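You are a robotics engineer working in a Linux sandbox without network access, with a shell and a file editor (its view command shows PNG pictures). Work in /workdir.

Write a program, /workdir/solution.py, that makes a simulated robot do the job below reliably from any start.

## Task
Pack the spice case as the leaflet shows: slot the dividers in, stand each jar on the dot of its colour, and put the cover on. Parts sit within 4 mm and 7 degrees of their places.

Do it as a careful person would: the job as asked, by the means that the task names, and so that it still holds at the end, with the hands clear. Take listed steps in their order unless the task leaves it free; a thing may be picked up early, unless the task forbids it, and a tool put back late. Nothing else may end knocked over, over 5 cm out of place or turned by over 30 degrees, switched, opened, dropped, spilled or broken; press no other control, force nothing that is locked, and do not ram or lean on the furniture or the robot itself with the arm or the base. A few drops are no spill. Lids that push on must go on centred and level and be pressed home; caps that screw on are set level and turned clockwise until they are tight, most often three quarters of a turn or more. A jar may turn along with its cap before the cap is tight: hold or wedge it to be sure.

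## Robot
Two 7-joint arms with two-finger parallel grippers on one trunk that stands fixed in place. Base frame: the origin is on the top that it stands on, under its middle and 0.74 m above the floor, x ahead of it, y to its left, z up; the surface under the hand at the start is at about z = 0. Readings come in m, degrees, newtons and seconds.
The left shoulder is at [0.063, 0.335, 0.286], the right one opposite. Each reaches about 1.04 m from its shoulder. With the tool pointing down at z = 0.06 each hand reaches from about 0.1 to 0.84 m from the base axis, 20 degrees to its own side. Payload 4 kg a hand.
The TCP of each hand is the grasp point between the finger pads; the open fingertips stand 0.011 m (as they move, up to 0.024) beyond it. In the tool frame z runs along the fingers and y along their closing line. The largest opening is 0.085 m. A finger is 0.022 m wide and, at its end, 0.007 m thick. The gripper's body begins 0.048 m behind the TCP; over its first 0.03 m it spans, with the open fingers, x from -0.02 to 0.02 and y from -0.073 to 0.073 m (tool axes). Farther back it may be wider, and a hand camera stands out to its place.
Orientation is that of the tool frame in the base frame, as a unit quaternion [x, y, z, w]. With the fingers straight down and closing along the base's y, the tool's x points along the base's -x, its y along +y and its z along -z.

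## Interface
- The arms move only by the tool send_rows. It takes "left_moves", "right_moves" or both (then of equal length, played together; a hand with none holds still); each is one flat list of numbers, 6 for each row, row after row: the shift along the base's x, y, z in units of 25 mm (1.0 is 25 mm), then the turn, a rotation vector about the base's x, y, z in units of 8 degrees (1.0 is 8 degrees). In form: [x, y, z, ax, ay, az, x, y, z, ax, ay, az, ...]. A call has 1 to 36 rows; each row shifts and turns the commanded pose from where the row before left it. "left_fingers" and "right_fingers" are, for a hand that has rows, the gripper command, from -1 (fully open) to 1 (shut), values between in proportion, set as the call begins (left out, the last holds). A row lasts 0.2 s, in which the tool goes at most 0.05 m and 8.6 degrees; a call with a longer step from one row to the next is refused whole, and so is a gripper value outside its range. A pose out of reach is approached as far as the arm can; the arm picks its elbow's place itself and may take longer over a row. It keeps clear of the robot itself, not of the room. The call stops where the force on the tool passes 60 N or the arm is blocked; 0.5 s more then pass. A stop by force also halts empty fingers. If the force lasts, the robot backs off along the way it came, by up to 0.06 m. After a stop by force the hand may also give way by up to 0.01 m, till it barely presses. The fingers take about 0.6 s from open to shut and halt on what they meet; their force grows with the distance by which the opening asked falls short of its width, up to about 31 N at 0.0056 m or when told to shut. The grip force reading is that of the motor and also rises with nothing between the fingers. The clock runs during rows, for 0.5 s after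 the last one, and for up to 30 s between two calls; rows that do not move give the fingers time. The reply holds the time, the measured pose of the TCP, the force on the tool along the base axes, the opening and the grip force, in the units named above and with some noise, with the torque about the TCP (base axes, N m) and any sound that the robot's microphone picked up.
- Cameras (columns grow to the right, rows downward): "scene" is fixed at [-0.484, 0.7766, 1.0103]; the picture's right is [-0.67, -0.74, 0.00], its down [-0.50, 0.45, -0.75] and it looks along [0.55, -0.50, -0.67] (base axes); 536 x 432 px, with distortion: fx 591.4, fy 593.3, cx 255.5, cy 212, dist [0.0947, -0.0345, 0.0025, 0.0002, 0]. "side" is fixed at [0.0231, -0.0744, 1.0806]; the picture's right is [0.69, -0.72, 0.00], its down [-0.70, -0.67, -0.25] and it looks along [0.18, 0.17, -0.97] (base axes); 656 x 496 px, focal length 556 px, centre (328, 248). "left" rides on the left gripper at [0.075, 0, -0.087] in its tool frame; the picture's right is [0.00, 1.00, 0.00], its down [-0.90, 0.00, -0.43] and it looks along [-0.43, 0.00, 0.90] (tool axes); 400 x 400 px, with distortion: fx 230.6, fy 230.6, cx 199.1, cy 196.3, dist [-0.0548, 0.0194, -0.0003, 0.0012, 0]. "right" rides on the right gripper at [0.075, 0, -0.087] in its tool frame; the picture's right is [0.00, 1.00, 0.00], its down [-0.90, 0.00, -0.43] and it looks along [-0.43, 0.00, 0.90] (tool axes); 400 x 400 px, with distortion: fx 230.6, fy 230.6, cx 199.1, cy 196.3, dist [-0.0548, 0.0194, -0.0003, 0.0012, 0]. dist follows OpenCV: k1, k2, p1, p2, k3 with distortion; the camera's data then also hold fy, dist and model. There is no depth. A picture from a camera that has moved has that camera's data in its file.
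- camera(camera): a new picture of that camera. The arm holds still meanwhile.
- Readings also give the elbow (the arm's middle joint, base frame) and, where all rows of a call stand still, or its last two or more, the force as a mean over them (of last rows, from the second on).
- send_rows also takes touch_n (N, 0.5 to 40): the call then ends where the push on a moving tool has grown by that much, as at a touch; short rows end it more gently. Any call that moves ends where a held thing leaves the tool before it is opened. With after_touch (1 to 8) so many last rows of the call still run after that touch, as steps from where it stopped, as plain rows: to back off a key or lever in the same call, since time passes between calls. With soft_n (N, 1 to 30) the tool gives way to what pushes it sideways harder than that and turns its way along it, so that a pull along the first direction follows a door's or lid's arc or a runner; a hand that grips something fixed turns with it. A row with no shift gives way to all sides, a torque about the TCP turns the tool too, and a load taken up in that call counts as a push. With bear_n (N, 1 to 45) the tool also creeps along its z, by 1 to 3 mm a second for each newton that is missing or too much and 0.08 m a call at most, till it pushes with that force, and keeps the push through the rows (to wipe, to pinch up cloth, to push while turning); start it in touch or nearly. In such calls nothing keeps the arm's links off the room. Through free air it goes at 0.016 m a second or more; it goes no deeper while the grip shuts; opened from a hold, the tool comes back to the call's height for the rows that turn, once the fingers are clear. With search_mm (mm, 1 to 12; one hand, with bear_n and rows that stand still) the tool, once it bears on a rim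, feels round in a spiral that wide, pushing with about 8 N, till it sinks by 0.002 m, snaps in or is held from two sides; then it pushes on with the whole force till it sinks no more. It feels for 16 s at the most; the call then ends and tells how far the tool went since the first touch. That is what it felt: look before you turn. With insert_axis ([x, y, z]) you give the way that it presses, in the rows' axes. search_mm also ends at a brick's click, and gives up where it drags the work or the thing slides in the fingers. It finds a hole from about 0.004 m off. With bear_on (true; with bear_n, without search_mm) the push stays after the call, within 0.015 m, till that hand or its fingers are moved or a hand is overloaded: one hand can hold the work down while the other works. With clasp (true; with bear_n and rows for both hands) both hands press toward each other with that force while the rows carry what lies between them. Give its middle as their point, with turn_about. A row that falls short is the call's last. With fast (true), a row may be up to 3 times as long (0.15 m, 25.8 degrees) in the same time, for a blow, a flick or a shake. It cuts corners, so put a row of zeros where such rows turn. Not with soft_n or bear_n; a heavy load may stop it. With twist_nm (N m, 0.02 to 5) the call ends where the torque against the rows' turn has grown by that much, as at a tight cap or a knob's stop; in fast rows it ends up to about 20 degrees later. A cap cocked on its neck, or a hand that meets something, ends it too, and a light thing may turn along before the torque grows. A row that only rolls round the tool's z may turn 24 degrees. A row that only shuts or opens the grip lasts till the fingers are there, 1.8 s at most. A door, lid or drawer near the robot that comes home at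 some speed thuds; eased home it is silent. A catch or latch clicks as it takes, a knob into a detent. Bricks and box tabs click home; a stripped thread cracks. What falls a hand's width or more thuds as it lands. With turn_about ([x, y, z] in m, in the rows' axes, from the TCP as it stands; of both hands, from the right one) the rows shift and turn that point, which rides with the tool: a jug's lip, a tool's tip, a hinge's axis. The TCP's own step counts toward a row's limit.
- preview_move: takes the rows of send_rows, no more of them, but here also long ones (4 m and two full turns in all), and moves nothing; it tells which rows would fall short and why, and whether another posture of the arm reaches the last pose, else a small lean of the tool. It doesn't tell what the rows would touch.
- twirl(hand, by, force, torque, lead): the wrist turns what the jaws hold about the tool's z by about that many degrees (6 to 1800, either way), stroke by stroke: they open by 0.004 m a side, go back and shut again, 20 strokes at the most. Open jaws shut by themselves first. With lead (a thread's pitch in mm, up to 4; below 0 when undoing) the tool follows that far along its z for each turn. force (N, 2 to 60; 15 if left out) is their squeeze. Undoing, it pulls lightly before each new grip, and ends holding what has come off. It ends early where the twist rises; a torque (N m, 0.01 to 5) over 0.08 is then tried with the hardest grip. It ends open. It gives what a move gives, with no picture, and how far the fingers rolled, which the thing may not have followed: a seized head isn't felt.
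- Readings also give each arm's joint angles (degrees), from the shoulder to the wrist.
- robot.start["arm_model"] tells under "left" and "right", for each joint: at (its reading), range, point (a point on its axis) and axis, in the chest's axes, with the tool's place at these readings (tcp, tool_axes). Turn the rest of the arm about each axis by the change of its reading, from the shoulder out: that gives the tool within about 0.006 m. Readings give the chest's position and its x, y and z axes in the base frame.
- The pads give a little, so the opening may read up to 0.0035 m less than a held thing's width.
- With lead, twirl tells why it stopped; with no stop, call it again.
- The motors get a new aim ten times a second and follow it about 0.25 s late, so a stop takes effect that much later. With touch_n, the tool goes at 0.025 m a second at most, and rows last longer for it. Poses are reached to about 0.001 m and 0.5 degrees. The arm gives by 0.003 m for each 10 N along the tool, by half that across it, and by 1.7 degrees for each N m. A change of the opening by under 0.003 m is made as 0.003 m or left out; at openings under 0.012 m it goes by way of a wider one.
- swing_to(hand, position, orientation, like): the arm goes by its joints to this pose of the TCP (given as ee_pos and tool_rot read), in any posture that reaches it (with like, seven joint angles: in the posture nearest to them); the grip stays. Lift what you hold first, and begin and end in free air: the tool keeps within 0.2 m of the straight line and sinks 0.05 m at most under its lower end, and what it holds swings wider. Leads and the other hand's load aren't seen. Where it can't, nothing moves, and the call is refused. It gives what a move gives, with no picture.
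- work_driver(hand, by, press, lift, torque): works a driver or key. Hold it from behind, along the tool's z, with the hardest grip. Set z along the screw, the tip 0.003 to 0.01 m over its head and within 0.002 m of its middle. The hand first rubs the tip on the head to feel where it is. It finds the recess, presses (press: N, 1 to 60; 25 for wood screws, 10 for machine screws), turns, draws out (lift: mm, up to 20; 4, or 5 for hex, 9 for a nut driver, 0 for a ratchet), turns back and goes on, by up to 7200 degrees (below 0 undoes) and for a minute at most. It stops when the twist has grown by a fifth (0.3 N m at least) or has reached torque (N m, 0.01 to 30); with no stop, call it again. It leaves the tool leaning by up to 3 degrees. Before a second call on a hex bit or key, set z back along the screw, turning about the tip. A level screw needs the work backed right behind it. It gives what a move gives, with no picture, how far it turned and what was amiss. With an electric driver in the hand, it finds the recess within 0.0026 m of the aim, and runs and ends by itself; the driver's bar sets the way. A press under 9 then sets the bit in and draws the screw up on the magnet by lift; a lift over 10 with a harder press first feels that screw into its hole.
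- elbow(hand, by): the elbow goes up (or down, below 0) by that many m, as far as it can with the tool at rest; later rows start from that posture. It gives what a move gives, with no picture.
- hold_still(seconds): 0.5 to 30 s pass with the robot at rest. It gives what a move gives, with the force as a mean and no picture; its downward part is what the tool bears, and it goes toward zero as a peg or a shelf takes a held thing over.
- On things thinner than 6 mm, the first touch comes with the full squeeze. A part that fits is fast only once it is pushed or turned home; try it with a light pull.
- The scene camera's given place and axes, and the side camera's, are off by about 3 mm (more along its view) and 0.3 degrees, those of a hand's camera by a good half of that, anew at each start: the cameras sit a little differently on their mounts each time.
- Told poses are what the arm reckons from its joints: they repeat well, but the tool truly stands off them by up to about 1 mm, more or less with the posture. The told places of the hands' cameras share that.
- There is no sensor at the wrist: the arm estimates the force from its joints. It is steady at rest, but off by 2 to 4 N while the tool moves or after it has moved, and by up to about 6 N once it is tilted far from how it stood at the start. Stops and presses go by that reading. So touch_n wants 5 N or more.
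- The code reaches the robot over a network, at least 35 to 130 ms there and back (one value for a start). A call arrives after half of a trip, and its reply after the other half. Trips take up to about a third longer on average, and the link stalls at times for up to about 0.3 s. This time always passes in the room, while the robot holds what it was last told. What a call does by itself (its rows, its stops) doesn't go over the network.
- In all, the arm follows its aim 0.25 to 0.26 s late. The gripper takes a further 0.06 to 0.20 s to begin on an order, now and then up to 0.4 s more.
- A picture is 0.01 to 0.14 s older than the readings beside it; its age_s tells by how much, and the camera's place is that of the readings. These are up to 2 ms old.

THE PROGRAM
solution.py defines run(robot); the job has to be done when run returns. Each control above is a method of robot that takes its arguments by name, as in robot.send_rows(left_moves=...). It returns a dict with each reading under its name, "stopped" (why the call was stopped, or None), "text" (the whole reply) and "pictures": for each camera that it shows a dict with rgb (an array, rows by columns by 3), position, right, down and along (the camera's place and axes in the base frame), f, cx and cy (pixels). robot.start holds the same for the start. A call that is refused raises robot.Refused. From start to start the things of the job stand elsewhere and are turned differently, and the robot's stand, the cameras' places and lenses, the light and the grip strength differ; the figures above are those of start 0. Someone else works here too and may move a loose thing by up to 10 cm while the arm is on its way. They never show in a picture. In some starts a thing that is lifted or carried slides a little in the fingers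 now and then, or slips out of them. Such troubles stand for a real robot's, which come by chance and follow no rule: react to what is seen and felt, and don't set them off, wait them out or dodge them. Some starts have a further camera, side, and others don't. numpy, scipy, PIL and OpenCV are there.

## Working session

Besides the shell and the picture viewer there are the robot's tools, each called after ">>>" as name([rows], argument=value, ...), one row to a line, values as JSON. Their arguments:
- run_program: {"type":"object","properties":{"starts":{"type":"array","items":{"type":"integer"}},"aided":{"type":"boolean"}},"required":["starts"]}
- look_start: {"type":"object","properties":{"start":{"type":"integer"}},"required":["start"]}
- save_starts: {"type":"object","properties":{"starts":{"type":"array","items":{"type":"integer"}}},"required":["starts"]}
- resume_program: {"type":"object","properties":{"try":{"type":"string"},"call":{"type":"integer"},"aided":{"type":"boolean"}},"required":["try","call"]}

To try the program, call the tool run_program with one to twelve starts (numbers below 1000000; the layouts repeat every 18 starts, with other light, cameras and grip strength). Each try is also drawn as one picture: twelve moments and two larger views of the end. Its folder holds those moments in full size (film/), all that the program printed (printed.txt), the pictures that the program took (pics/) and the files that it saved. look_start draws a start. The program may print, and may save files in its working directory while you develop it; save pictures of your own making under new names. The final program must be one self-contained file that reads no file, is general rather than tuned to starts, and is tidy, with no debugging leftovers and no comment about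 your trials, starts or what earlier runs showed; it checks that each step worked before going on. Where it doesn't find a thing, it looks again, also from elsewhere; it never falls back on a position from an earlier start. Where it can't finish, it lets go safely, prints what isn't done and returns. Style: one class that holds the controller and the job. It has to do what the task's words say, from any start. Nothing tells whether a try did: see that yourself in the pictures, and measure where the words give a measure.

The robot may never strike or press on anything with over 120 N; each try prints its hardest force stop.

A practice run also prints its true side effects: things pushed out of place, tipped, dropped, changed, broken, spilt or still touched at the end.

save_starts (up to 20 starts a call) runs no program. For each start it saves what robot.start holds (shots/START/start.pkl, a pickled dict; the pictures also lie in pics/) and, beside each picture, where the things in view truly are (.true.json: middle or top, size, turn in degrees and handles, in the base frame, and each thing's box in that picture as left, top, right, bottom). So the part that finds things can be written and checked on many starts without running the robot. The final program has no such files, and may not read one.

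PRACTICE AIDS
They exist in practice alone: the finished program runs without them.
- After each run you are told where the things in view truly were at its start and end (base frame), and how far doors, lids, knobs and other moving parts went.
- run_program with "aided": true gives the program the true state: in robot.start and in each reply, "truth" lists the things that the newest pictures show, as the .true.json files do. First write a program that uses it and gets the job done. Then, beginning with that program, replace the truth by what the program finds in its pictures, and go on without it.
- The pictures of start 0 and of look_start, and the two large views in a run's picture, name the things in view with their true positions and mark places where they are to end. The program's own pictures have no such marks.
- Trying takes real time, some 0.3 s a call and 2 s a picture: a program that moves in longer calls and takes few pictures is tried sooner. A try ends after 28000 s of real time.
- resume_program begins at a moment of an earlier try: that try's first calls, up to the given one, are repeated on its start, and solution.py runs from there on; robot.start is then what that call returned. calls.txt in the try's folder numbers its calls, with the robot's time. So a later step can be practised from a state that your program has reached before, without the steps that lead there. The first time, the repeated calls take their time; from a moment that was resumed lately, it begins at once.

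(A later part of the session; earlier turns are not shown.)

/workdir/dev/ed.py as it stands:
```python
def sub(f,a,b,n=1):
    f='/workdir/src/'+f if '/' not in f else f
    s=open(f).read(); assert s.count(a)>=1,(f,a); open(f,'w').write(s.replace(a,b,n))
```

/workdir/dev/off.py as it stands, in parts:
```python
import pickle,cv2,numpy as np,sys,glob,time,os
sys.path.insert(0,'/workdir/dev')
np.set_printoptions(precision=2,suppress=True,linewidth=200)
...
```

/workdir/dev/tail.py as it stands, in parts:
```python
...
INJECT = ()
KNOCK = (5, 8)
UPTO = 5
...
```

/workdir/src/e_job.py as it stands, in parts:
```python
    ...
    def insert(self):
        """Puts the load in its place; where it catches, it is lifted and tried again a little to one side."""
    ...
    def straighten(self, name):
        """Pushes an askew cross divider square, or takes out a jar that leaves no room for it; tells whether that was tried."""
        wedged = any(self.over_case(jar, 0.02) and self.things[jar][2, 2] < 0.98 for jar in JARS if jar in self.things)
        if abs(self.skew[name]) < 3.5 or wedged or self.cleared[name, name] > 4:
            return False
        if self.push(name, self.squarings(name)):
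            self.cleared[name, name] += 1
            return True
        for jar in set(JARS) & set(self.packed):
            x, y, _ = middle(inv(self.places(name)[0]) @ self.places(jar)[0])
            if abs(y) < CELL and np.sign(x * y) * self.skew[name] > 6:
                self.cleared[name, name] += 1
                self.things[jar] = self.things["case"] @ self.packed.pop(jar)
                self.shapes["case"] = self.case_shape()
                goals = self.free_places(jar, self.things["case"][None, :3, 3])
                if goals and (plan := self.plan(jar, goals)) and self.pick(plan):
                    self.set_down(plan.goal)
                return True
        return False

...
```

```bash
cd /workdir; ls runs/023_start162; for s in 169 162 167 158; do echo == $s; grep -E "KNOCK|ASKEW|SQUARE|SETDOWN|SLIPPED|FAILED|NO PLAN|END|stop:|PLAN" runs/023_start$s/log.txt | grep -v "touch 7$" | cut -c1-150; done
```

```text
calls.txt
film
film.png
log.txt
pics
printed.txt
shots.pkl
solution.py
== 169
 29   68 PLAN long divider left cost 1.95 lean 6/6 roll 82/124 w 0.003 goal [0.37 0.05 0.01] 11.4s
 63  150 PLAN first cross divider left cost 1.99 lean 18/18 roll 43/26 w 0.003 goal [0.37 0.08 0.  ] 0.4s
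 96  194 PLAN second cross divider left cost 2.16 lean 18/18 roll -43/31 w 0.003 goal [0.37 0.03 0.  ] 1.4s
129  257 PLAN paprika right cost 0.68 lean 0/0 roll -50/-44 w 0.036 goal [0.34 0.06 0.  ] 23.3s
170  331 PLAN mint right cost 0.71 lean 12/12 roll -46/-42 w 0.036 goal [0.35 0.11 0.01] 18.1s
202  402 PLAN turmeric right cost 0.82 lean 0/0 roll -41/-40 w 0.036 goal [ 0.34 -0.    0.  ] 13.2s
231  454 SQUARE first cross divider 12 ('left', array([411.,  66.,  67.]), array([0., 4., 0.]))
231  454 KNOCK first cross divider -1 12
237  470   stop: stopped in row 26 (left hand): the force on the tool changed by as much as was asked; the commanded pose now l touch 6
274  536 ASKEW first cross divider 7.2 (0.375 0.081 0.027 t0 y2) err [ 1.  -1.1  0.7] tilt 0 yaw +0.0
274  536 SQUARE first cross divider 24 ('left', array([338.,  66.,  68.]), array([ 1., 10.,  0.]))
315  622 ASKEW first cross divider 3.9 (0.375 0.081 0.027 t0 y-1) err [ 0.9 -1.   0.6] tilt 2 yaw -0.3
315  622 SQUARE first cross divider 24 ('left', array([338.,  69.,  68.]), array([1., 7., 0.]))
356  708 ASKEW first cross divider -4.7 (0.375 0.081 0.027 t0 y-10) err [ 0.7 -2.   0.8] tilt 2 yaw +0.1
356  708 SQUARE first cross divider 12 ('left', array([409.,  62.,  68.]), array([1., 8., 0.]))
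398  802 ASKEW first cross divider 4.1 (0.375 0.081 0.027 t0 y-1) err [ 0.7 -1.7  0.8] tilt 3 yaw -0.0
398  802 SQUARE first cross divider 24 ('left', array([412.,  93.,  68.]), array([-1., -7., -0.]))
439  883 PLAN paprika left cost 0.86 lean 0/0 roll -121/-111 w 0.036 goal [0.34 0.06 0.  ] 9.2s
471  948 PLAN sumac right cost 0.90 lean 1/0 roll 6/-27 w 0.036 goal [0.41 0.11 0.  ] 6.8s
485  967   stop: stopped in row 4 (right hand): the held thing left the tool; the commanded pose is now the measured one touch None
485  967   TRAVEL FAILED right [0.41 0.11 0.16] [ 0.27 -0.44  0.18] [-22.5, 1.0, 5.3, 132.9, -0.6, 46.3, 1.5]
485  967 SLIPPED sumac [ 0.27 -0.44  0.18]
521 1027 PLAN salt right cost 1.15 lean 1/0 roll 133/131 w 0.036 goal [ 0.4  -0.01  0.  ] 10.4s
552 1090 PLAN pepper right cost 2.76 lean 22/36 roll -6/90 w 0.036 goal [0.4  0.05 0.01] 1.4s
582 1135 SQUARE first cross divider 12 ('left', array([413.,  91.,  68.]), array([-0., -4., -0.]))
582 1135 KNOCK first cross divider 1 12
625 1221 ASKEW first cross divider -2.2 (0.375 0.081 0.027 t0 y-7) err [ 0.7 -1.1  0.8] tilt 2 yaw -0.2
625 1221 NO PLAN sumac 24
627 1233 PLAN sumac right cost 1.82 lean 14/14 roll 98/98 w 0.050 goal False 9.6s
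681 1323 PLAN cover left cost 1.49 lean 0/0 roll -9/-53 w 0.006 goal [0.37 0.05 0.03] 0.2s
713 1379 END ['long divider', 'mint', 'turmeric', 'paprika', 'salt', 'pepper', 'first cross divider', 'second cross divider', 'sumac', 'cover'] real 1
== 162
 30   71 PLAN long divider left cost 2.03 lean 6/6 roll 74/-13 w 0.003 goal [0.32 0.06 0.  ] 11.5s
 66  157 PLAN first cross divider left cost 1.76 lean 12/12 roll 43/62 w 0.003 goal [0.31 0.09 0.  ] 0.4s
100  202 PLAN second cross divider left cost 2.56 lean 24/24 roll 136/100 w 0.003 goal [0.34 0.04 0.  ] 0.5s
133  257 PLAN mint right cost 0.69 lean 1/0 roll -67/-63 w 0.036 goal [0.27 0.1  0.  ] 12.8s
164  300 PLAN paprika right cost 0.77 lean 0/0 roll -58/-57 w 0.036 goal [0.3  0.05 0.  ] 10.9s
192  349 SQUARE second cross divider 12 ('left', array([373.,  45.,  66.]), array([-2.,  4.,  0.]))
192  349 KNOCK second cross divider -1 12
233  428 ASKEW second cross divider 5.2 (0.337 0.038 0.026 t0 y36) err [ 0.7 -0.9 -0.4] tilt 2 yaw +0.3
233  428 SQUARE second cross divider 24 ('left', array([359.,  71.,  67.]), array([ 4., -7., -0.]))
277  536 PLAN turmeric right cost 1.58 lean 23/36 roll -12/-25 w 0.036 goal [ 0.33 -0.    0.  ] 11.0s
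308  577 PLAN pepper right cost 0.57 lean 0/0 roll -46/-54 w 0.036 goal [0.34 0.08 0.  ] 9.8s
337  628 PLAN sumac right cost 0.69 lean 0/0 roll -55/-60 w 0.036 goal [0.32 0.12 0.  ] 7.6s
365  674 SQUARE first cross divider 0 []
365  674 KNOCK first cross divider 1 0
365  674 SQUARE second cross divider 0 []
365  674 KNOCK second cross divider 1 0
365  674 SQUARE first cross divider 0 []
365  674 KNOCK first cross divider -1 0
365  674 SQUARE second cross divider 12 ('left', array([373.,  45.,  67.]), array([-2.,  4.,  0.]))
365  674 KNOCK second cross divider -1 12
407  764 ASKEW second cross divider 4.7 (0.337 0.038 0.025 t0 y36) err [-0.4 -0.6 -0.5] tilt 1 yaw -0.1
407  764 SQUARE second cross divider 0 []
410  781 PLAN salt right cost 0.83 lean 0/0 roll -43/-48 w 0.036 goal [0.38 0.03 0.  ] 11.0s
437  818 SQUARE second cross divider 0 []
439  821 PLAN cover left cost 1.41 lean 0/0 roll -8/-13 w 0.006 goal [0.32 0.06 0.03] 2.6s
475  879 END ['long divider', 'mint', 'paprika', 'turmeric', 'pepper', 'sumac', 'first cross divider', 'second cross divider', 'salt', 'cover'] real 9
== 167
 30   71 PLAN long divider left cost 1.86 lean 6/6 roll 64/-7 w 0.003 goal [0.36 0.12 0.  ] 11.5s
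 66  159 PLAN second cross divider left cost 1.80 lean 6/6 roll 40/72 w 0.003 goal [0.34 0.14 0.  ] 0.6s
100  205 PLAN first cross divider left cost 3.08 lean 24/24 roll -135/-119 w 0.003 goal [0.38 0.1  0.  ] 0.6s
135  272 PLAN turmeric right cost 0.57 lean 0/0 roll -58/-60 w 0.036 goal [0.34 0.18 0.  ] 15.0s
166  314 PLAN mint right cost 0.60 lean 0/0 roll -59/-49 w 0.036 goal [0.42 0.11 0.  ] 10.0s
196  368 SQUARE second cross divider 12 ('left', array([320., 110.,  68.]), array([-3.,  3., -0.]))
196  368 KNOCK second cross divider 1 12
237  444 ASKEW second cross divider -14.5 (0.336 0.144 0.026 t0 y-147) err [-0.4 -1.8 -0.1] tilt 1 yaw -0.4
237  444 SQUARE second cross divider 24 ('left', array([378., 154.,  67.]), array([-12.,  11.,  -0.]))
278  533 ASKEW second cross divider -2.5 (0.336 0.144 0.026 t0 y-135) err [-0.4 -0.8  0. ] tilt 3 yaw -0.4
280  551 PLAN paprika right cost 0.87 lean 1/0 roll -22/-40 w 0.036 goal [0.38 0.15 0.  ] 11.3s
311  594 PLAN salt right cost 0.83 lean 0/0 roll -61/-62 w 0.036 goal [0.29 0.14 0.  ] 7.8s
342  646 PLAN sumac right cost 0.97 lean 1/0 roll -61/-65 w 0.036 goal [0.38 0.07 0.  ] 5.5s
368  690 SQUARE second cross divider 0 []
368  690 KNOCK second cross divider -1 0
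368  690 SQUARE second cross divider 12 ('left', array([320., 110.,  67.]), array([-3.,  3., -0.]))
368  690 KNOCK second cross divider 1 12
409  772 ASKEW second cross divider -5.6 (0.335 0.145 0.026 t0 y-139) err [ 0.5 -1.5 -0.2] tilt 0 yaw +0.4
409  772 SQUARE second cross divider 0 []
412  792 PLAN pepper right cost 1.15 lean 20/20 roll -11/-47 w 0.036 goal [0.34 0.1  0.  ] 11.0s
452  862 ASKEW second cross divider -5.6 (0.335 0.145 0.026 t0 y-139) err [-0.  -0.6  0.3] tilt 0 yaw +0.4
452  862 SQUARE second cross divider 0 []
453  862 PLAN pepper right cost 1.81 lean 28/28 roll -17/-44 w 0.036 goal [0.34 0.1  0.  ] 6.1s
483  920 SQUARE second cross divider 0 []
485  924 PLAN cover left cost 1.41 lean 0/0 roll 75/-8 w 0.006 goal [0.36 0.13 0.03] 2.3s
516  967 END ['long divider', 'turmeric', 'mint', 'paprika', 'salt', 'sumac', 'first cross divider', 'second cross divider', 'pepper', 'cover'] real 1
== 158
 29   67 PLAN long divider left cost 1.82 lean 6/6 roll 123/63 w 0.003 goal [ 0.36 -0.05  0.  ] 11.4s
 62  137 PLAN second cross divider left cost 2.02 lean 6/6 roll -40/-32 w 0.003 goal [ 0.39 -0.05  0.  ] 0.6s
 96  189 PLAN first cross divider left cost 3.05 lean 18/18 roll -44/-22 w 0.003 goal [ 0.34 -0.05  0.  ] 0.6s
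129  236   TRAVEL FAILED right [ 0.35 -0.36  0.3 ] [ 0.23 -0.04  0.21] [68.1, 25.7, -34.8, 118.6, 53.2, 76.0, 31.0]
132  249 PLAN turmeric right cost 0.55 lean 0/0 roll -48/-43 w 0.036 goal [ 0.42 -0.07  0.  ] 10.3s
161  299 PLAN paprika right cost 0.64 lean 0/0 roll -49/-46 w 0.036 goal [ 0.37 -0.08  0.  ] 5.8s
192  347 SQUARE second cross divider 12 ('right', array([400., -11.,  67.]), array([-4., -1.,  0.]))
192  347 KNOCK second cross divider -1 12
233  426 ASKEW second cross divider 10.1 (0.392 -0.048 0.027 t0 y108) err [1.7 0.1 0.6] tilt 0 yaw +0.1
233  426 SQUARE second cross divider 12 ('right', array([367., -15.,  68.]), array([12.,  2., -0.]))
276  515 PLAN mint right cost 0.79 lean 12/12 roll -15/-18 w 0.036 goal [ 0.31 -0.09  0.  ] 7.7s
307  569 PLAN sumac right cost 0.65 lean 0/0 roll -66/-73 w 0.036 goal [ 0.3  -0.03  0.  ] 3.6s
337  618 PLAN pepper right cost 0.67 lean 1/0 roll -68/-68 w 0.036 goal [ 0.36 -0.02  0.  ] 7.1s
365  662 SQUARE second cross divider 12 ('right', array([399., -10.,  67.]), array([-4., -1.,  0.]))
365  662 KNOCK second cross divider -1 12
407  742 ASKEW first cross divider 2.5 (0.334 -0.056 0.026 t0 y101) err [ 2.5 -0.   0.2] tilt 0 yaw -0.3
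407  742 ASKEW second cross divider 9.8 (0.391 -0.048 0.026 t0 y108) err [1.9 0.1 0.2] tilt 0 yaw -0.0
407  742 SQUARE second cross divider 0 []
408  742 PLAN turmeric right cost 1.50 lean 12/12 roll 2/3 w 0.036 goal [ 0.44 -0.23  0.  ] 15.6s
421  773 SETDOWN turmeric
463  840 ASKEW first cross divider 2.7 (0.334 -0.056 0.026 t0 y101) err [ 1.7 -0.3 -0. ] tilt 0 yaw -0.2
463  840 ASKEW second cross divider 8.9 (0.390 -0.048 0.026 t0 y107) err [ 1.2 -0.3 -0. ] tilt 0 yaw -0.0
463  840 SQUARE second cross divider 12 ('right', array([414., -81.,  67.]), array([-11.,  -2.,   0.]))
504  928 ASKEW first cross divider 2.6 (0.334 -0.056 0.026 t0 y101) err [2.3 0.  0.4] tilt 0 yaw -0.2
505  928 PLAN turmeric right cost 0.81 lean 0/0 roll -27/-27 w 0.036 goal [ 0.42 -0.07  0.  ] 7.9s
534  978 PLAN salt right cost 0.88 lean 0/0 roll -63/-63 w 0.036 goal [ 0.41 -0.02  0.  ] 3.1s
548 1000   stop: stopped in row 4 (right hand): the held thing left the tool; the commanded pose is now the measured one touch None
548 1000   TRAVEL FAILED right [ 0.41 -0.02  0.16] [ 0.41 -0.47  0.18] [6.1, 20.2, 35.2, 111.5, -13.9, 52.5, -46.9]
548 1000 SLIPPED salt [ 0.41 -0.47  0.18]
584 1062 ASKEW first cross divider 2.5 (0.333 -0.057 0.026 t0 y101) err [ 0.2 -0.6 -0.3] tilt 0 yaw -0.2
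585 1062 PLAN salt right cost 0.95 lean 0/0 roll 118/117 w 0.036 goal [ 0.41 -0.02  0.  ] 6.1s
617 1120 PLAN cover left cost 1.37 lean 5/10 roll -8/67 w 0.006 goal [ 0.36 -0.05  0.03] 4.0s
650 1165 END ['long divider', 'paprika', 'mint', 'sumac', 'pepper', 'turmeric', 'first cross divider', 'second cross divider', 'salt', 'cover'] real 1
```

```bash
cd /workdir; awk '$1>=410 && $1<=453' runs/023_start167/log.txt | cut -c1-170 | head -14; echo; awk '$1>=122 && $1<=133' runs/023_start158/log.txt | cut -c1-170 | head; sed -n 1,60p src/d_move.py; sed -n 135,235p src/d_move.py
```

```text
411  792   swing left [-39.3, 0.0, -32.6, 107.7, -0.3, 72.6, -53.2] [-39.4, -0.4, -32.5, 108.3, -0.3, 71.9, -53.0]
412  792 PLAN pepper right cost 1.15 lean 20/20 roll -11/-47 w 0.036 goal [0.34 0.1  0.  ] 11.0s
414  797     refine pepper [119] q 0.62 c 0.73 n 154 (0.061 -0.183 0.034 t0 y-49) err [-0.7 -1.1 -1. ] tilt 0 yaw +0.0
414  797     refine pepper [119, 116, 117] q 0.61 c 0.75 n 521 (0.062 -0.182 0.035 t1 y110) err [-0.4 -0.3  0.4] tilt 0 yaw +0.0
416  799     refine pepper [120] q 0.13 c 0.16 n 197 (0.063 -0.180 0.034 t3 y64) err [-81.3  49.5  -1.2] tilt 0 yaw +0.0
418  802   take False width 0.0852 [44.9, 18.8, -46.0, 127.1, 9.3, 60.0, -22.8]
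418  802 REVIEW pepper [ 0.06 -0.18  0.03]
419  804   swing left [-39.4, -0.4, -32.5, 108.3, -0.3, 71.9, -53.0] [-39.4, -0.4, -32.5, 108.3, -0.3, 71.9, -53.0]
443  851   swing right [33.9, -2.9, 38.8, 110.1, 1.7, 72.0, -55.7] [6.8, -1.5, 12.8, 109.4, 0.2, 72.0, -54.1]
452  862     refine leaflet [131, 132, 133] q 0.86 c 0.71 n 222 (0.509 0.120 0.023 t0 y-0)
452  862     refine case [131, 132, 133] q 0.63 c 0.66 n 1294 (0.356 0.126 0.025 t0 y137) err [-1.1 -0.   0.3] tilt 0 yaw +0.0
452  862     refine cover [131, 132, 133] q 0.82 c 0.94 n 442 (0.412 0.414 0.047 t0 y89) err [-0.3  0.2  0.4] tilt 0 yaw +0.4
452  862     refine rack [131, 132, 133] q 0.82 c 0.18 n 745 (0.344 0.415 0.012 t0 y-91) err [-0.4 -0.1 -1.4] tilt 0 yaw +0.5
452  862     refine tray [131, 132, 133] q 0.87 c 0.98 n 901 (0.340 -0.196 0.004 t0 y90) err [-1.5  0.2 -1.2] tilt 0 yaw -0.4

124  231     fit first cross divider [36, 37] q 0.61 n 30 d [ 1.1  0.   0.2 -0.   0.3 -0. ] (0.336 -0.056 0.026 t0 y-82) err [-0.2  0.2  0.2] tilt 1 yaw +0.6
124  231     fit case [36, 37] q 0.71 n 524 d [-0.2 -0.5  0.3 -0.   0.   0.1] (0.364 -0.051 0.025 t0 y8) err [0.3 0.2 0.3] tilt 0 yaw -0.1
124  231     fit first cross divider [36, 37] q 0.60 n 42 d [ 4.4 -0.  -0.7 -0.   0.3 -0. ] (0.336 -0.059 0.026 t0 y-82) err [ 0.3 -3.2  0.2] tilt 1 yaw +0.6
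124  231     fit case [36, 37] q 0.71 n 526 d [-0.2 -0.4  0.3  0.   0.   0.1] (0.364 -0.051 0.025 t0 y8) err [0.3 0.3 0.3] tilt 0 yaw -0.1
124  231   misfit first cross divider side 0.6 high -0.0 turn 0.5
124  231   lower 0 7 OK
129  236     fit first cross divider [38, 39] q 0.70 n 94 d [-0.4  0.1 -0.7 -0.9  0.4 -0. ] (0.336 -0.055 0.026 t1 y-82) err [-0.2 -0.4 -0.4] tilt 0 yaw +0.5
129  236     fit case [38, 39] q 0.63 n 910 d [-0.3  0.3 -0.3  0.  -0.  -0.1] (0.364 -0.050 0.025 t0 y8) err [-0.   0.6 -0.3] tilt 0 yaw -0.1
129  236   misfit first cross divider side 0.4 high -0.1 turn 0.7
129  236   TRAVEL FAILED right [ 0.35 -0.36  0.3 ] [ 0.23 -0.04  0.21] [68.1, 25.7, -34.8, 118.6, 53.2, 76.0, 31.0]
    # ------------------------------------------------------------------ the arms

    def note(self, reply):
        """Keeps the readings of a reply; tells whether its call ran through."""
        for hand in HANDS:
            self.tool[hand] = shift(*reply[hand + "_ee_pos"])
            self.tool[hand][:3, :3] = Rotation.from_quat(reply[hand + "_tool_rot"]).as_matrix()
            self.width[hand] = reply[hand + "_grip_width"]
            self.elbow[hand] = np.array(reply[hand + "_elbow"])
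            self.joints[hand] = reply[hand + "_joint angles"]
        return not reply.get("stopped")

    def span(self, hand, poses):
        """From the shoulder to the wrist."""
        return poses[..., :3, 3] - WRIST * poses[..., :3, 2] - self.shoulder[hand]

    def split(self, hand, poses):
        """A tool's orientation as its lean from straight down, the arm's bearing, and the roll against that bearing."""
        axis, x = poses[..., :3, 2], poses[..., :3, 0]
        level = x - (axis - UP) * x[..., 2:] / np.minimum(axis[..., 2:] - 1, -1e-9)
        bearing = heading(self.span(hand, poses))
        return swing(-UP, axis), bearing, wrap(heading(level) - bearing)

    def roll(self, hand):
        """The tool's present roll, counted on past half a turn."""
        rough = self.roll_sense[hand] * (self.joints[hand][6] + 0.6 * self.joints[hand][4])
        return rough + wrap(self.split(hand, self.tool[hand])[2] - rough)

    def strain(self, hand, poses):
        """A cost that rises toward the limits of the arm and is infinite beyond them."""
        span = self.span(hand, poses)
        length, line = norm(span, axis=-1), unit(span)
        cosine = np.clip((length ** 2 + FOREARM ** 2 - UPPER_ARM ** 2) / (2 * length * FOREARM), -1, 1)[..., None]
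        bend = angle(cosine * line - np.sqrt(1 - cosine ** 2) * unit(UP - line * line[..., 2:]), poses[..., :3, 2])
        cost = (excess(0.275 - length, 0.025) + excess(length - 0.66, 0.05) + excess(bend - 95, 15)
                + excess(np.abs(self.split(hand, poses)[2]) - 130, 35))
        return np.where((length > 0.249) & (length < 0.72) & (bend < 116), cost, np.inf)

    def obstacles(self, *skipped):
        """The solids of the robot's mast and arm bases, of the things on the table and of the room beside it."""
        solids = [(shift(z=0.03), (0.052, 0.03)), (shift(-0.03, 0, 0.09), (0.095, 0.028, 0.018)),
                  (shift(-0.014, 0, 0.1) @ turn(y=-12.5) @ shift(z=0.4), (0.025, 0.4))]
        solids += [(shift(*self.shoulder[hand][:2], 0.16), (0.052, 0.17)) for hand in HANDS]
        return solids + self.fences + self.solids({name: pose for name, pose in self.things.items() if name not in skipped})

    def arm_solids(self, hand):
        """The solids of an arm as it stands, with its load."""
        solids = self.hand_solids(self.tool[hand], self.width[hand])
        for end in (self.shoulder[hand], self.shoulder[hand] + self.span(hand, self.tool[hand])):
            link = end - self.elbow[hand]
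            solids.append((shift(*(end - link / 2)) @ turn(*swing(UP, unit(link))), (0.05, norm(link) / 2)))
        if self.holds(hand):
            solids += self.solids({self.load.name: self.tool[hand] @ self.load.grip})
        return solids

    def load_balls(self, name, grip):
        """Small balls along the edges of a held thing, in the tool frame."""
        edges = self.shapes[name].edges
        points = edges[::5, 0] if name in JARS else np.linspace(edges[:, 0], edges[:, 1], 4, endpoint=False).reshape(-1, 3)
        return np.column_stack([apply(grip, points), np.full(len(points), 0.001)])
            count = int(np.ceil(max(norm(row[:3]) * 0.025 / step, norm(row[3:]) * 8 / 8.4, 1e-6)))
            rows += [row / count] * count
        rows.append(np.zeros(6))
        return all(self.note(self.robot.send_rows(**{hand + "_moves": np.ravel(rows[i:i + 36]).tolist()}, **options))
                   for i in range(0, len(rows), 36))

    def settle(self, hand, goal, touch=10):
        """Feels its way straight to a pose close by and corrects what is left over."""
        for _ in range(3):
            if near(self.tool[hand], goal, 0.0004, 0.3) or not self.follow(hand, [goal], step=0.005, touch_n=touch):
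                break
        return near(self.tool[hand], goal, 0.004, 3)

    def travel(self, hand, goal):
        path = self.way(hand, goal)
        return bool(path) and self.follow(hand, path) and near(self.tool[hand], goal, 0.015, 6)

    def fingers(self, hand, opening):
        self.note(self.robot.send_rows(**{hand + "_moves": [0.0] * 6, hand + "_fingers": 1 - 2 * opening / OPEN}))

    def park(self, hand):
        """Takes the hand to its own side and brings its elbow back up."""
        home = HOME[hand]
        if not self.holds(hand):
            self.watched = None
        if not near(self.tool[hand], home, 0.02, 8) and not self.travel(hand, home):
            self.travel(OTHER[hand], HOME[OTHER[hand]])
            if not self.travel(hand, home):
                self.follow(hand, [shift(z=max(0.3 - self.tool[hand][2, 3], 0)) @ self.tool[hand]], touch_n=20)
                self.travel(hand, home)
        askew = max(abs(self.joints[hand][2]), abs(self.joints[hand][4])) > 30
        if (askew or not near(self.tool[hand], home, 0.02, 8)) and self.tool[hand][2, 3] > 0.25:
            self.swing_to(hand, home)

    def swing_to(self, hand, pose):
        try:
            self.note(self.robot.swing_to(hand=hand, position=pose[:3, 3].tolist(), like=POSTURE,
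                                          orientation=Rotation.from_matrix(pose[:3, :3]).as_quat().tolist()))
        except self.robot.Refused:
            self.note(self.robot.elbow(hand=hand, by=0.2))

    def holds(self, hand):
        return self.load is not None and self.load.hand == hand

    # ------------------------------------------------------------------ looking

    def look(self, hand):
        return self.develop(hand, self.robot.camera(camera=hand)["pictures"][hand])

    @staticmethod
    def view_pose(target, distance, bearing, slope):
        """The tool pose whose camera sees a target from a distance, along a bearing and at a slope from the vertical."""
        eye = shift(*target) @ turn(z=bearing) @ turn(y=-slope) @ shift(z=distance)
        return eye @ turn(y=12) @ DOWN @ shift(*-CAMERA_MOUNT[:3, 3])

    def go_to_view(self, hand, points, distances, slopes, bearing_cost, keep_off=()):
        """Takes the hand to the handiest pose over the table from which its camera sees most of the points."""
        options = list(itertools.product(distances, range(0, 360, 15), slopes))
        poses = np.array([self.view_pose(points.mean(0), *option) for option in options])
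        arms = self.arm_solids(OTHER[hand])
        room = self.clearance(poses, self.hand_balls(OPEN), self.obstacles() + arms + list(keep_off))
        beyond = np.abs((poses @ shift(z=-0.15))[:, 0, 3] - 0.33) - max(abs(points[:, 0].mean() - 0.33), 0.3)
        costs = self.strain(hand, poses) + excess(beyond, 0.03) + np.where(room > 0.03, excess(0.05 - room, 0.02), np.inf)
        for i in np.flatnonzero(np.isfinite(costs)):
            distance, bearing, slope = options[i]
            eye = (poses[i] @ CAMERA_MOUNT)[:3, 3]
            costs[i] += (3 * self.hidden(eye, points, self.obstacles() + arms, -0.003).mean() + bearing_cost(bearing)
                         + 10 * distance + abs(slope - slopes[0]) / 30 + abs(wrap(bearing + SIDE[hand] * 90)) / 180)
        failed = []
        for i in np.argsort(costs)[:np.isfinite(costs).sum()]:
            if len(failed) < 12 and not any(near(poses[i], pose, 0.08, 22) for pose in failed):
                path = self.way(hand, poses[i])
                if path and self.in_reach(hand, path):
                    return self.follow(hand, path)
                failed.append(poses[i])
        return False

    def look_round(self, target, distance, count):
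        """Pictures of a point from different sides, taken by a free hand."""
        hand = OTHER[self.load.hand] if self.load else min(HANDS, key=lambda h: norm(self.shoulder[h] - target))
        self.park(OTHER[hand])
        pictures = []

        def sameness(bearing):
            return sum(excess(80 - abs(wrap(bearing - heading(self.eye(p)[:3, 2]))), 40) for p in pictures)

        for _ in range(count):
            if self.go_to_view(hand, np.array(circle(0.02, 0.045, *target[:2], 6)), [distance], (30, 15, 45), sameness):
                pictures.append(self.look(hand))
        return pictures

    def look_over_table(self):
        """Pictures of the whole table, taken by the free hands."""
        self.overview = []
        for hand in HANDS:
            self.park(hand)
        for hand in HANDS:
            if not self.holds(hand):
                self.overview += [self.look(hand) for view in SURVEY[hand] if self.travel(hand, self.view_pose(*view))]
                self.park(hand)
```

```bash
cd /workdir; python - <<'E'
import sys; sys.path.insert(0,'/workdir/dev')
from ed import sub
sub('e_job.py','abs(self.skew[name]) < 3.5','abs(self.skew[name]) < 4.5')
sub('/workdir/dev/tail.py','KNOCK = (5, 8)','KNOCK = ()')
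E
sed -n 135,337p src/b_see.py
```

```text
        axes = Rotation.from_matrix(np.array([shot["right"], shot["down"], shot["along"]]).T).as_matrix()
        self.tool[hand][:3, :3] = axes @ CAMERA_MOUNT[:3, :3].T
        level = np.log(cv2.GaussianBlur(rgb, (0, 0), 1.0) + 4)
        bright = level.max(-1) - np.percentile(level[:len(level) // 2].max(-1), 80)
        tone = cv2.GaussianBlur(rgb, (0, 0), 0.6)
        picture = SimpleNamespace(
            hand=hand, tool=self.tool[hand].copy(), focal=shot["f"], centre=lens[:2, 2], size=np.array(rgb.shape[1::-1]),
            tone=2.5 * tone - 1.5 * tone.mean(-1, keepdims=True), matches={},
            colour=np.dstack([level[..., 0] - level[..., 1], level[..., 2] - level[..., 1], bright]).astype(np.float16),
            grippers=sum((self.hand_solids(self.tool[h], self.width[h]) for h in HANDS), []))
        pixels = np.dstack(np.meshgrid(*(np.arange(1.5, n, 4) for n in picture.size)))
        rays = np.dstack([(pixels - picture.centre) / picture.focal, np.ones(pixels.shape[:2])])
        eye = self.eye(picture)
        clear = ~self.hidden(eye[:3, 3], apply(eye, rays.reshape(-1, 3)), picture.grippers, 0.002)
        picture.clear = cv2.resize(clear.reshape(rays.shape[:2]).astype(np.uint8), rgb.shape[1::-1])
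        return picture

    def eye(self, picture):
        return picture.tool @ self.mount[picture.hand]

    def project(self, picture, points):
        """Pixels of points, their depths, and which of them fall inside the picture."""
        local = apply(inv(self.eye(picture)), points)
        depth = np.maximum(local[..., 2], 1e-3)
        pixels = local[..., :2] / depth[..., None] * picture.focal + picture.centre
        return pixels, depth, (depth > 0.04) & ((pixels > 3) & (pixels < picture.size - 4)).all(-1)

    def match(self, picture, look):
        """How well each pixel fits a look, from 0 to 255: a colour, the colour of any dot, a dark slit, or their absence."""
        if look.startswith("no "):
            return 255 - self.match(picture, look[3:])
        if look == "dot":
            return np.max([self.match(picture, jar) for jar in JARS], 0)
        if look == "slit" and look not in picture.matches:
            depth = cv2.morphologyEx(np.log(picture.tone.mean(-1).clip(0) + 10), cv2.MORPH_BLACKHAT, np.ones((7, 7)))
            picture.matches[look] = cv2.dilate((depth * 600 - 40).clip(0, 255).astype(np.uint8), np.ones((3, 3)))
        if look not in picture.matches:
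            colour, tolerance = COLOURS[look]
            apart = (((picture.colour - self.table[picture.hand] - colour) / tolerance) ** 2).sum(-1)
            picture.matches[look] = (255.5 / (1 + apart ** 3)).astype(np.uint8)
        return picture.matches[look]

    @staticmethod
    def grain(picture):
        """For each pixel a complex number: the square of the direction across its edge, scaled by how plain that is."""
        if "grain" not in picture.matches:
            slope = cv2.Sobel(picture.tone, -1, 1, 0, scale=1 / 8) + 1j * cv2.Sobel(picture.tone, -1, 0, 1, scale=1 / 8)
            power = (np.abs(slope) ** 2).sum(-1) + (0.05 * (picture.tone.mean(-1) + 25)) ** 2
            picture.matches["grain"] = gaussian_filter((slope ** 2).sum(-1) / power, 0.7) * picture.clear
        return picture.matches["grain"]

    @staticmethod
    def hidden(eye, points, solids, margin):
        """Which points lie behind solids that are grown by a margin."""
        blocked = np.zeros(len(points), bool)
        for pose, size in solids:
            start, ray = (eye - pose[:3, 3]) @ pose[:3, :3], (points - eye) @ pose[:3, :3] + 1e-9
            half = np.array((size[0],) * (3 - len(size)) + tuple(size)) + margin
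            a, b = (-half - start) / ray, (half - start) / ray
            enter, leave = np.minimum(a, b).max(1), np.maximum(a, b).min(1)
            if len(size) == 2:
                square = (ray[:, :2] ** 2).sum(1)
                nearest = -(ray[:, :2] @ start[:2]) / square
                root = np.sqrt(np.maximum(nearest ** 2 - (start[:2] @ start[:2] - half[0] ** 2) / square, 0))
                enter, leave = np.maximum(enter, nearest - root), np.minimum(leave, nearest + root)
            blocked |= (enter < leave) & (enter < 1) & (enter > 0)
        return blocked

    # ------------------------------------------------------------------ fitting shapes to edges

    def outline(self, name, pose, picture, others):
        """Points on the edges of a thing that the picture can show, and their directions."""
        shape, eye = self.shapes[name], self.eye(picture)[:3, 3]
        edges = list(shape.edges)
        local = apply(inv(pose), [eye])[0]
        for (radius, low, high), s in itertools.product(shape.sides, (-1, 1)):
            if norm(local[:2]) > radius:
                a = np.radians(heading(local)) + s * np.arccos(radius / norm(local[:2]))
                edges.append([(radius * np.cos(a), radius * np.sin(a), z) for z in (low, high)])
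        edges = apply(pose, np.array(edges))
        spans = edges[:, 1] - edges[:, 0]
        spacing = 4 * norm(pose[:3, 3] - eye) / picture.focal
        counts = np.ceil(norm(spans, axis=1) / spacing).astype(int)
        which = np.repeat(np.arange(len(edges)), counts)
        points = edges[which, 0] + spans[which] * np.concatenate([(np.arange(n) + 0.5) / n for n in counts])[:, None]
        steps = spans[which] / counts[which, None]
        keep = self.project(picture, points)[2] & ~self.hidden(eye, points, self.solids({name: pose}), -0.0004)
        if name != "pads":
            keep[keep] = ~self.hidden(eye, points[keep], picture.grippers + self.solids(others), 0.001)
        return points[keep], steps[keep]

    def edge_data(self, name, pose, picture, others, reach):
        """Per outline point: the offsets and strengths of the picture's edges across it, and
        how many pixels the point moves across its edge for each metre that it moves in space."""
        points, steps = self.outline(name, pose, picture, others)
        if len(points) < 3:
            return None
        pixels, depth, _ = self.project(picture, points)
        along = self.project(picture, points + steps)[0] - pixels
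        weight = np.minimum(norm(along, axis=1) / 4, 1)
        along = unit(along)
        across = along[:, ::-1] * (-1, 1)
        offsets = np.arange(-reach - 1.5, reach + 1.6, 0.5)
        lines = [(pixels + k * along)[:, None] + offsets[:, None] * across[:, None] for k in (-1.5, 0, 1.5)]
        profile = sum(cv2.remap(picture.tone, line.astype(np.float32), None, cv2.INTER_LINEAR,
                                borderMode=cv2.BORDER_REPLICATE) for line in lines) / 3
        slope = norm(profile[:, 3:] - profile[:, :-3], axis=-1) / 1.5
        before, here, after = slope[:, :-2], slope[:, 1:-1], slope[:, 2:]
        faint = 0.06 * (profile[:, 2:-3].mean(-1) + 25)
        peaks = np.where((here > before) & (here >= after), here ** 2 / (here ** 2 + faint ** 2), 0)
        places = offsets[2:-3] + 0.25 + 0.25 * (after - before) / np.maximum(2 * here - before - after, 1e-6)
        best = np.argsort(-peaks, axis=1)[:, :2 + int(reach / 2.5)]
        tilt = -(across * (pixels - picture.centre)).sum(1) / picture.focal
        gain = np.column_stack([across, tilt]) @ self.eye(picture)[:3, :3].T * (picture.focal / depth)[:, None]
        return SimpleNamespace(points=points, gain=gain, weight=weight, strength=np.take_along_axis(peaks, best, 1),
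                               offset=np.take_along_axis(places, best, 1).clip(-reach - 1, reach + 1))

    @staticmethod
    def guess(name, pose, spread, axes):
        """A thing's pose with its uncertainty: three shifts and three turns, along the given axes."""
        return SimpleNamespace(name=name, prior=pose, pose=pose, axes=axes, spread=np.array(spread, float),
                               change=np.zeros(6), quality=0.0, seen=0.0)

    @staticmethod
    def nudge(guess, change):
        guess.change = guess.change + change
        step = guess.change * guess.spread
        guess.pose = guess.axes @ shift(*step[:3]) @ turn(*step[3:]) @ inv(guess.axes) @ guess.prior

    @staticmethod
    def slopes(guess, data):
        """Pixels that each outline point moves for one spread of each of the guess's six freedoms."""
        axes = guess.axes[:3, :3]
        moment = np.cross(data.points - guess.axes[:3, 3], data.gain)
        return np.hstack([data.gain @ axes, np.radians(moment @ axes)]) * guess.spread

    def snap(self, guess, pictures, others):
        """Searches within the guess's uncertainty for the pose whose outline meets the most edges."""
        nearest = min(norm(self.eye(p)[:3, 3] - guess.pose[:3, 3]) / p.focal for p in pictures)
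        reach = float(np.clip(np.ceil((2.5 * guess.spread[:3].max() + 0.0015 * guess.spread[3:].max()) / nearest), 4, 22))
        found = [d for d in (self.edge_data(guess.name, guess.pose, p, others, reach) for p in pictures) if d]
        if not found:
            return
        slopes = np.vstack([self.slopes(guess, d) for d in found])
        offset, strength = np.vstack([d.offset for d in found]), np.vstack([d.strength * d.weight[:, None] for d in found])
        grid = np.arange(-reach - 3, reach + 3, 0.25, dtype=np.float32)
        apart = (grid[:, None] - offset[:, None].astype(np.float32)) ** 2
        pool = np.zeros((1, 6))
        for width in (reach, reach / 2, 3.0, 1.8, 1.1, 0.7):
            scatter = np.linalg.cholesky(inv(slopes.T @ slopes / len(slopes) * 3 / width ** 2 + np.eye(6) * 0.7))
            pool = np.vstack([pool, np.repeat(pool, 1200 // len(pool), 0) + self.random.normal(size=(1200, 6)) @ scatter.T])
            table = (strength[:, None] / (1 + apart / (0.5 + 0.25 * width) ** 2)).max(-1)
            cells = ((pool @ slopes.T - grid[0]) * 4 + 0.5).astype(int).clip(0, len(grid) - 1)
            score = table[np.arange(len(table)), cells].sum(1) - ((pool + guess.change) ** 2).sum(1)
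            pool = pool[np.argsort(-score)[:30]]
        self.nudge(guess, pool[0])

    def polish(self, guesses, pictures, others):
        """Fits all guesses together by least squares; every picture but the first may be a little out of place."""
        size = 6 * len(guesses) + 3 * len(pictures)
        slack = np.zeros((len(pictures), 3))
        for width in (1.5, 1.1, 0.8, 0.8):
            normal = np.eye(size)
            pull = -np.concatenate([g.change for g in guesses] + [slack.ravel()])
            for i, guess in enumerate(guesses):
                scene = {**others, **{g.name: g.pose for g in guesses if g is not guess}}
                met = guess.seen = 0.0
                for j, picture in enumerate(pictures):
                    data = self.edge_data(guess.name, guess.pose, picture, scene, 4)
                    if not data:
                        continue
                    give = -data.gain * (0.0 if j == 0 else 0.0003 if picture.hand == pictures[0].hand else 0.001)
                    rows = np.zeros((len(give), size))
                    rows[:, 6 * i:6 * i + 6] = self.slopes(guess, data)
                    rows[:, 6 * len(guesses) + 3 * j:][:, :3] = give
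                    miss = data.offset - (give @ slack[j])[:, None]
                    fit = data.strength / (1 + (miss / width) ** 2) ** 2
                    miss, fit = np.take_along_axis(miss, fit.argmax(1)[:, None], 1)[:, 0], fit.max(1) * data.weight
                    normal += (rows.T * fit) @ rows
                    pull += (rows.T * fit) @ miss
                    met, guess.seen = met + np.sqrt(fit * data.weight).sum(), guess.seen + data.weight.sum()
                guess.quality = met / (guess.seen + 3)
            step = 1.3 * np.linalg.solve(normal, pull)
            slack += step[6 * len(guesses):].reshape(-1, 3)
            for i, guess in enumerate(guesses):
                self.nudge(guess, step[6 * i:6 * i + 6])

    def fit(self, guesses, pictures, others):
        for guess in guesses:
            self.snap(guess, pictures, {**others, **{g.name: g.pose for g in guesses if g is not guess}})
        self.polish(guesses, pictures, others)
        return guesses

    def calibrate(self, hand, pictures):
        """Takes the table's colour as the camera's reference, and finds its true mount from the open finger pads."""
        colours = np.vstack([p.colour[:p.size[1] // 2:3, ::3].reshape(-1, 3) for p in pictures]).astype(float)
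        wood = (np.abs(colours - (0.22, -0.42, 0)) < (0.2, 0.32, 0.45)).all(1)
        self.table[hand] = np.median(colours[wood], axis=0) * (1, 1, 0)
        steady = [SimpleNamespace(**{**vars(p), "tool": np.eye(4)}) for p in pictures]
        pads = self.guess("pads", np.eye(4), (0.002, 0.002, 0.002, 0.2, 0.2, 0.2), shift(*CAMERA_MOUNT[:3, 3]))
        self.fit([pads], steady, {})
        self.mount[hand] = inv(pads.pose) @ self.mount[hand]
```

```bash
cd /workdir; sed -n 1,214p src/c_find.py; cat src/*.py | awk '{l=length($0); if(l>120)a++; if(l>130)b++; if(l>140)c++} END{print a,b,c}'; cat dev/build.sh; python -m pyflakes --version; python -m pycodestyle --version
```

```text
    # ------------------------------------------------------------------ finding things

    def evidence(self, pictures, look, points):
        """How much the pictures show a look at points (rows by columns by 3); a deep look counts in steep views."""
        total = count = 0.0
        for picture in pictures:
            pixels, _, inside = self.project(picture, points)
            pixels = pixels.astype(np.float32)
            inside = inside * cv2.remap(picture.clear, pixels, None, cv2.INTER_NEAREST)
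            if look.startswith("deep "):
                inside = inside * 2 * unit(self.eye(picture)[:3, 3] - points)[..., 2] ** 12
            total = total + inside * cv2.remap(self.match(picture, look.removeprefix("deep ")), pixels, None, cv2.INTER_LINEAR) / 255
            count = count + inside
        return (total / (count + 0.1)).astype(np.float32)

    def colouring(self, name, pose, pictures):
        """How well the pictures' colours fit the thing at a pose, from 0 to 1."""
        groups = [np.mean([self.evidence(pictures, look, apply(pose, [[point]])) for look, point in group])
                  for group in self.shapes[name].marks]
        return np.prod(groups) ** (1 / len(groups))

    def scan(self, name, stances, pictures, area, extra_marks=()):
        """Poses in an area (x from, x to, y from, y to) at which all groups of the thing's marks fit, best first."""
        step, marks = 0.004, [*self.shapes[name].marks, *extra_marks]
        pad = int(max(norm(point) for group in marks for _, point in group) / step) + 12
        xs, ys = (np.arange(low - pad * step, high + pad * step, step) for low, high in (area[:2], area[2:]))
        floor = np.dstack([*np.meshgrid(xs, ys, indexing="ij"), np.zeros((len(xs), len(ys)))])
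        layers, peaks = {}, []

        def layer(look, point):
            i, j, k = np.round(point / step).astype(int)
            if (look, k) not in layers:
                layers[look, k] = self.evidence(pictures, look, floor + (0, 0, k * step))
            return layers[look, k][pad + i:len(xs) - pad + i, pad + j:len(ys) - pad + j]

        for stance in stances:
            score = np.prod([sum(layer(look, apply(stance, [point])[0]) for look, point in group) / len(group) for group in marks], 0)
            tops = np.argwhere((score == cv2.dilate(score, np.ones((9, 9)))) & (score > 0.25 ** len(marks)))
            for i, j in tops[np.argsort(-score[tuple(tops.T)])[:10]]:
                peaks.append((score[i, j], shift(xs[pad + i], ys[pad + j]) @ stance))
        return [pose for _, pose in sorted(peaks, key=lambda peak: -peak[0])]

    def support(self, pictures, segments):
        """In how many of the pictures a straight edge runs along each segment (any shape by 2 by 3)."""
        total = 0.0
        for picture in pictures:
            pixels = self.project(picture, segments)[0] @ (1, 1j)
            line = pixels[..., 1] - pixels[..., 0]
            points = pixels[..., :1] + line[..., None] * np.linspace(0.06, 0.94, 10) + (0.5 + 0.5j)
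            columns, rows = points.real.astype(int), points.imag.astype(int)
            inside = (columns >= 0) & (columns < picture.size[0]) & (rows >= 0) & (rows < picture.size[1])
            grain = (self.grain(picture)[rows * inside, columns * inside] * inside).mean(-1)
            total = total + np.maximum(-(grain * line.conj() ** 2).real, 0) / (np.abs(line) ** 2 + 40)
        return total

    def strange_edges(self, pictures, area):
        """Long straight edges over an area that belong to no known thing, plainest first."""
        heights = np.array(list(itertools.product(np.arange(0, 0.09, 0.003), repeat=2)))
        solids, found = self.solids(self.others()), []
        for picture in pictures:
            eye = self.eye(picture)
            grey = (70 * np.log(picture.tone.mean(-1).clip(0) / 10 + 1)).clip(0, 255).astype(np.uint8)
            lines = cv2.createLineSegmentDetector().detect(grey)[0]
            for ends in [] if lines is None else lines.reshape(-1, 2, 2):
                rays = np.column_stack([(ends - picture.centre) / picture.focal, (1, 1)]) @ eye[:3, :3].T
                if rays[:, 2].max() > -0.2 or not picture.clear[tuple(ends.mean(0)[::-1].astype(int))]:
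                    continue
                segments = eye[:3, 3] + rays * ((heights - eye[2, 3]) / rays[:, 2])[..., None]
                level, centres = norm(segments[:, 1, :2] - segments[:, 0, :2], axis=1), segments.mean(1)[:, :2]
                segments = segments[(level > 0.035) & (level < 0.175) & (np.ptp(heights, axis=1) < level)
                                    & ((centres > area[::2]) & (centres < area[1::2])).all(1)]
                if len(segments):
                    scores = self.support([p for p in pictures if p is not picture], segments)
                    best = segments[scores.argmax()]
                    if np.mean(self.gap(np.linspace(*best, 6), solids) < 0.002) < 0.6:
                        found.append((scores.max(), best))
        return [segment for _, segment in sorted(found, key=lambda each: -each[0])]

    @staticmethod
    def sides(name):
        """The four sides of a divider."""
        half = HALF_LENGTH[name]
        return np.array(loop([(half, 0, 0), (half, 0, 0.044), (-half, 0, 0.044), (-half, 0, 0)]))

    def fallen(self, name, pictures, area):
        """Poses of a divider that has one of the strange edges as its own, best first."""
        half, found = HALF_LENGTH[name], []
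        body = np.array([(x, 0, z) for x in np.linspace(-half, half, 7) for z in (0.002, 0.022, 0.042)])
        for start, end in self.strange_edges(pictures, area)[:80]:
            play = half - norm(end - start) / 2 + 0.004
            if play > 0:
                edge = shift(*(start + end) / 2) @ turn(z=heading(end - start)) @ turn(y=angle(unit(end - start), UP) - 90)
                poses = np.array([edge @ shift(x) @ turn(x=roll) for x in np.arange(-play, play, 0.004) for roll in range(0, 360, 8)])
                poses = poses[apply(poses, body)[..., 2].min(1) > -0.004]
                scores = self.support(pictures, apply(poses[:, None], self.sides(name))).sum(1)
                scores *= 1 - np.mean(self.gap(apply(poses, body), self.solids(self.others(name))) < 0.001, axis=1)
                found += [(scores[i], poses[i]) for i in np.argsort(-scores)[:1]]
        return [pose for _, pose in sorted(found, key=lambda each: -each[0])]

    def lying(self, name, pictures, area):
        """Poses of a divider that lies flat; on the table's wood little more shows than its dark notches."""
        notches = self.shapes[name].edges[12:].reshape(-1, 4, 2, 3).mean(1)
        slits = np.linspace(notches[:, 0], notches[:, 1], 4).reshape(-1, 3)
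        beyond = 2 * notches.mean(1) * (1, 1, 0) - notches.mean(1) + (0, 0, 0.044)
        marks = [[("slit", point) for point in slits],
                 [("no slit", point) for point in np.vstack([slits + (0.01, 0, 0), slits - (0.01, 0, 0), beyond])]]
        stances = [shift(z=height) @ turn(z=z) @ turn(x=90) @ shift(z=-0.022) for height in (0.003, 0.011) for z in range(0, 360, 5)]
        return self.scan(name, stances, pictures, area, marks)

    @staticmethod
    def alike(name, a, b, distance, degrees):
        """Whether two poses of a thing are nearly the same, its symmetries aside."""
        turned = angle(a[:3, 2], b[:3, 2])
        if name not in JARS:
            twist = angle(a[:3, 0], b[:3, 0])
            turned = max(turned, twist if name in ("case", "rack") else min(twist, 180 - twist))
        return turned < degrees and norm(middle(a) - middle(b)) < distance

    def slots(self, name):
        return [self.things["rack"] @ shift(*slot) for slot in SLOTS.get(name, ())] if "rack" in self.things else []

    def in_slot(self, name, pose):
        return any(self.alike(name, pose, slot, 0.015, 10) for slot in self.slots(name))

    def homes(self, name):
        """Where a thing belongs: in the board's slots and in the case."""
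        return self.slots(name) + ([self.places(name)[0]] if self.cells and name in sum(STEPS, ()) else [])

    def prospects(self, name, pictures, area):
        """Lists of poses at which a thing may be: where it belongs, where it may rest, where it may have fallen."""
        yield self.homes(name)
        if name in JARS:
            def stances(heights, tilts):
                return [shift(z=height) @ turn(z=z) @ turn(y=tilt) @ shift(z=-0.035)
                        for height in heights for tilt in tilts for z in range(0, 360 if tilt % 180 else 1, 30)]

            yield self.scan(name, stances([0.04], [0]) + stances([0.029], [90]), pictures, area)
            yield self.scan(name, stances(np.arange(0.036, 0.11, 0.016), range(0, 181, 30)), pictures, area)
        elif name in DIVIDERS:
            yield self.fallen(name, pictures, area)
            yield self.lying(name, pictures, area)
        elif name == "cover":
            yield self.scan(name, [shift(z=0.008) @ turn(z=z) for z in range(0, 180, 4)], pictures, area)
            yield self.scan(name, [shift(z=height) @ turn(z=z) @ turn(*tilt) for z in range(0, 360, 8) for height, tilt in
                                   ((0.04, (0, 0)), (0.07, (0, 0)), (0.028, (25, 0)), (0.028, (0, 18)), (0.04, (40, 0)), (0.045, (0, 30)))],
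                            pictures, area)
        elif name == "basket":
            poses = np.array([shift(x, y) for x in np.arange(0.25, 0.45, 0.004) for y in np.arange(0.4, 0.8, 0.004)])
            yield poses[np.argsort(-self.support(pictures, apply(poses[:, None], self.shapes[name].edges)).sum(1))[:200]]
        else:
            yield self.scan(name, [turn(z=z) for z in (range(-30, 31, 5) if name == "leaflet" else range(0, 360, 6))], pictures, area)

    def loose_guess(self, name, pose, scale=1.0):
        """A guess for a thing that rests somewhere near a pose; a narrow one lays a nearly flat divider on the table."""
        if name in JARS:
            spread, axes = (0.005, 0.005, 0.005, 9, 9, 0), pose @ shift(z=0.035)
        elif self.in_slot(name, pose):
            spread, axes = (0.005, 0.004, 0.0005, 1, 0.2, 2), pose @ shift(z=0.022)
        elif name in DIVIDERS and scale < 1 and apply(pose, self.sides(name))[..., 2].max() < 0.0065:
            axes = shift(*apply(pose, [(0, 0, 0.022)])[0, :2], 0.0015) @ turn(z=heading(pose[:3, 0])) @ turn(x=90 * np.sign(pose[2, 1]))
            spread, pose = (0.004, 0.0002, 0.004, 0.2, 2.5, 0.1), axes @ shift(z=-0.022)
        elif name in DIVIDERS:
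            spread, axes = (0.004, 0.004, 0.004, 5, 2.5, 2.5), pose @ shift(z=0.022)
        elif name == "cover":
            spread, axes = (0.006, 0.006, 0.004, 3, 3, 3), pose @ shift(z=0.04)
        else:
            pose = axes = shift(z=-pose[2, 3]) @ pose
            spread = (0.005, 0.005, 0.001, 0, 0, 3)
        return self.guess(name, pose, np.multiply(spread, scale), axes)

    def others(self, *names):
        """The poses of all things but the named ones, a held one included."""
        poses = dict(self.things)
        if self.load:
            poses[self.load.name] = self.tool[self.load.hand] @ self.load.grip
        return {name: pose for name, pose in poses.items() if name not in names}

    def possible(self, name, pose, margin):
        """Whether a thing can be at a pose: not mostly within a margin of others, under the table or in mid-air."""
        body = apply(pose, [point for _, point in self.shapes[name].marks[0]])
        outline = self.load_balls(name, pose)[:, :3]
        solids = self.solids(self.others(name, "leaflet", *DIVIDERS * (name == "rack")))
        resting = np.minimum(outline[:, 2], self.gap(outline, solids)).min() < 0.018
        return resting and outline[:, 2].min() > -0.007 and np.mean(self.gap(body, solids) < margin) < 0.45

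    def refine(self, name, pose, pictures):
        """Fits a thing that rests near a pose, and rates how well edges and colours bear it out."""
        def fitted(pose, scale):
            return self.fit([self.loose_guess(name, pose, scale)], pictures, self.others(name))[0]

        guess = fitted(pose, 1)
        if name in JARS and guess.quality < 0.56:
            guess = fitted(guess.pose, 1)
        if guess.quality > 0.4:
            guess = fitted(guess.pose, 0.6)
        guess.colour = self.colouring(name, guess.pose, pictures)
        least_quality = 0.48
        least_colour = 0.3 if name == "case" else 0.1 if self.in_slot(name, pose) else 1 - guess.quality
        if self.astray(name, guess.pose):
            notched = max(self.notched(name, each, pictures) for each in (guess.pose, guess.pose @ UPSIDE_DOWN))
            guess.quality += 0.3 * max(notched - 0.25, 0)
            least_quality, least_colour = 0.48 if notched > 0.35 else 0.6, 0.6 if guess.quality < 0.7 else 0.4
        guess.likely = guess.quality > least_quality and guess.colour > least_colour and self.possible(name, guess.pose, 0)
        return guess

    def astray(self, name, pose):
        """Whether a thing is a divider that stands neither in a slot nor in its place."""
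        return name in DIVIDERS and not any(self.alike(name, pose, home, 0.015, 8) for home in self.homes(name))

    def notched(self, name, pose, pictures):
        """How plainly the best of the pictures show a divider's notches, from 0 to 1."""
        edges = apply(pose, self.shapes[name].edges[12:])
        return np.sort([self.support([picture], edges).mean() for picture in pictures])[-3:].mean()

77 20 3
#!/bin/bash
cd /workdir; cat src/*.py > solution.py
if [ "$1" != final ]; then cat dev/tail.py >> solution.py; fi
python -m py_compile solution.py && wc -l solution.py; rm -rf __pycache__
python3.13: No module named pyflakes
python3.13: No module named pycodestyle
```

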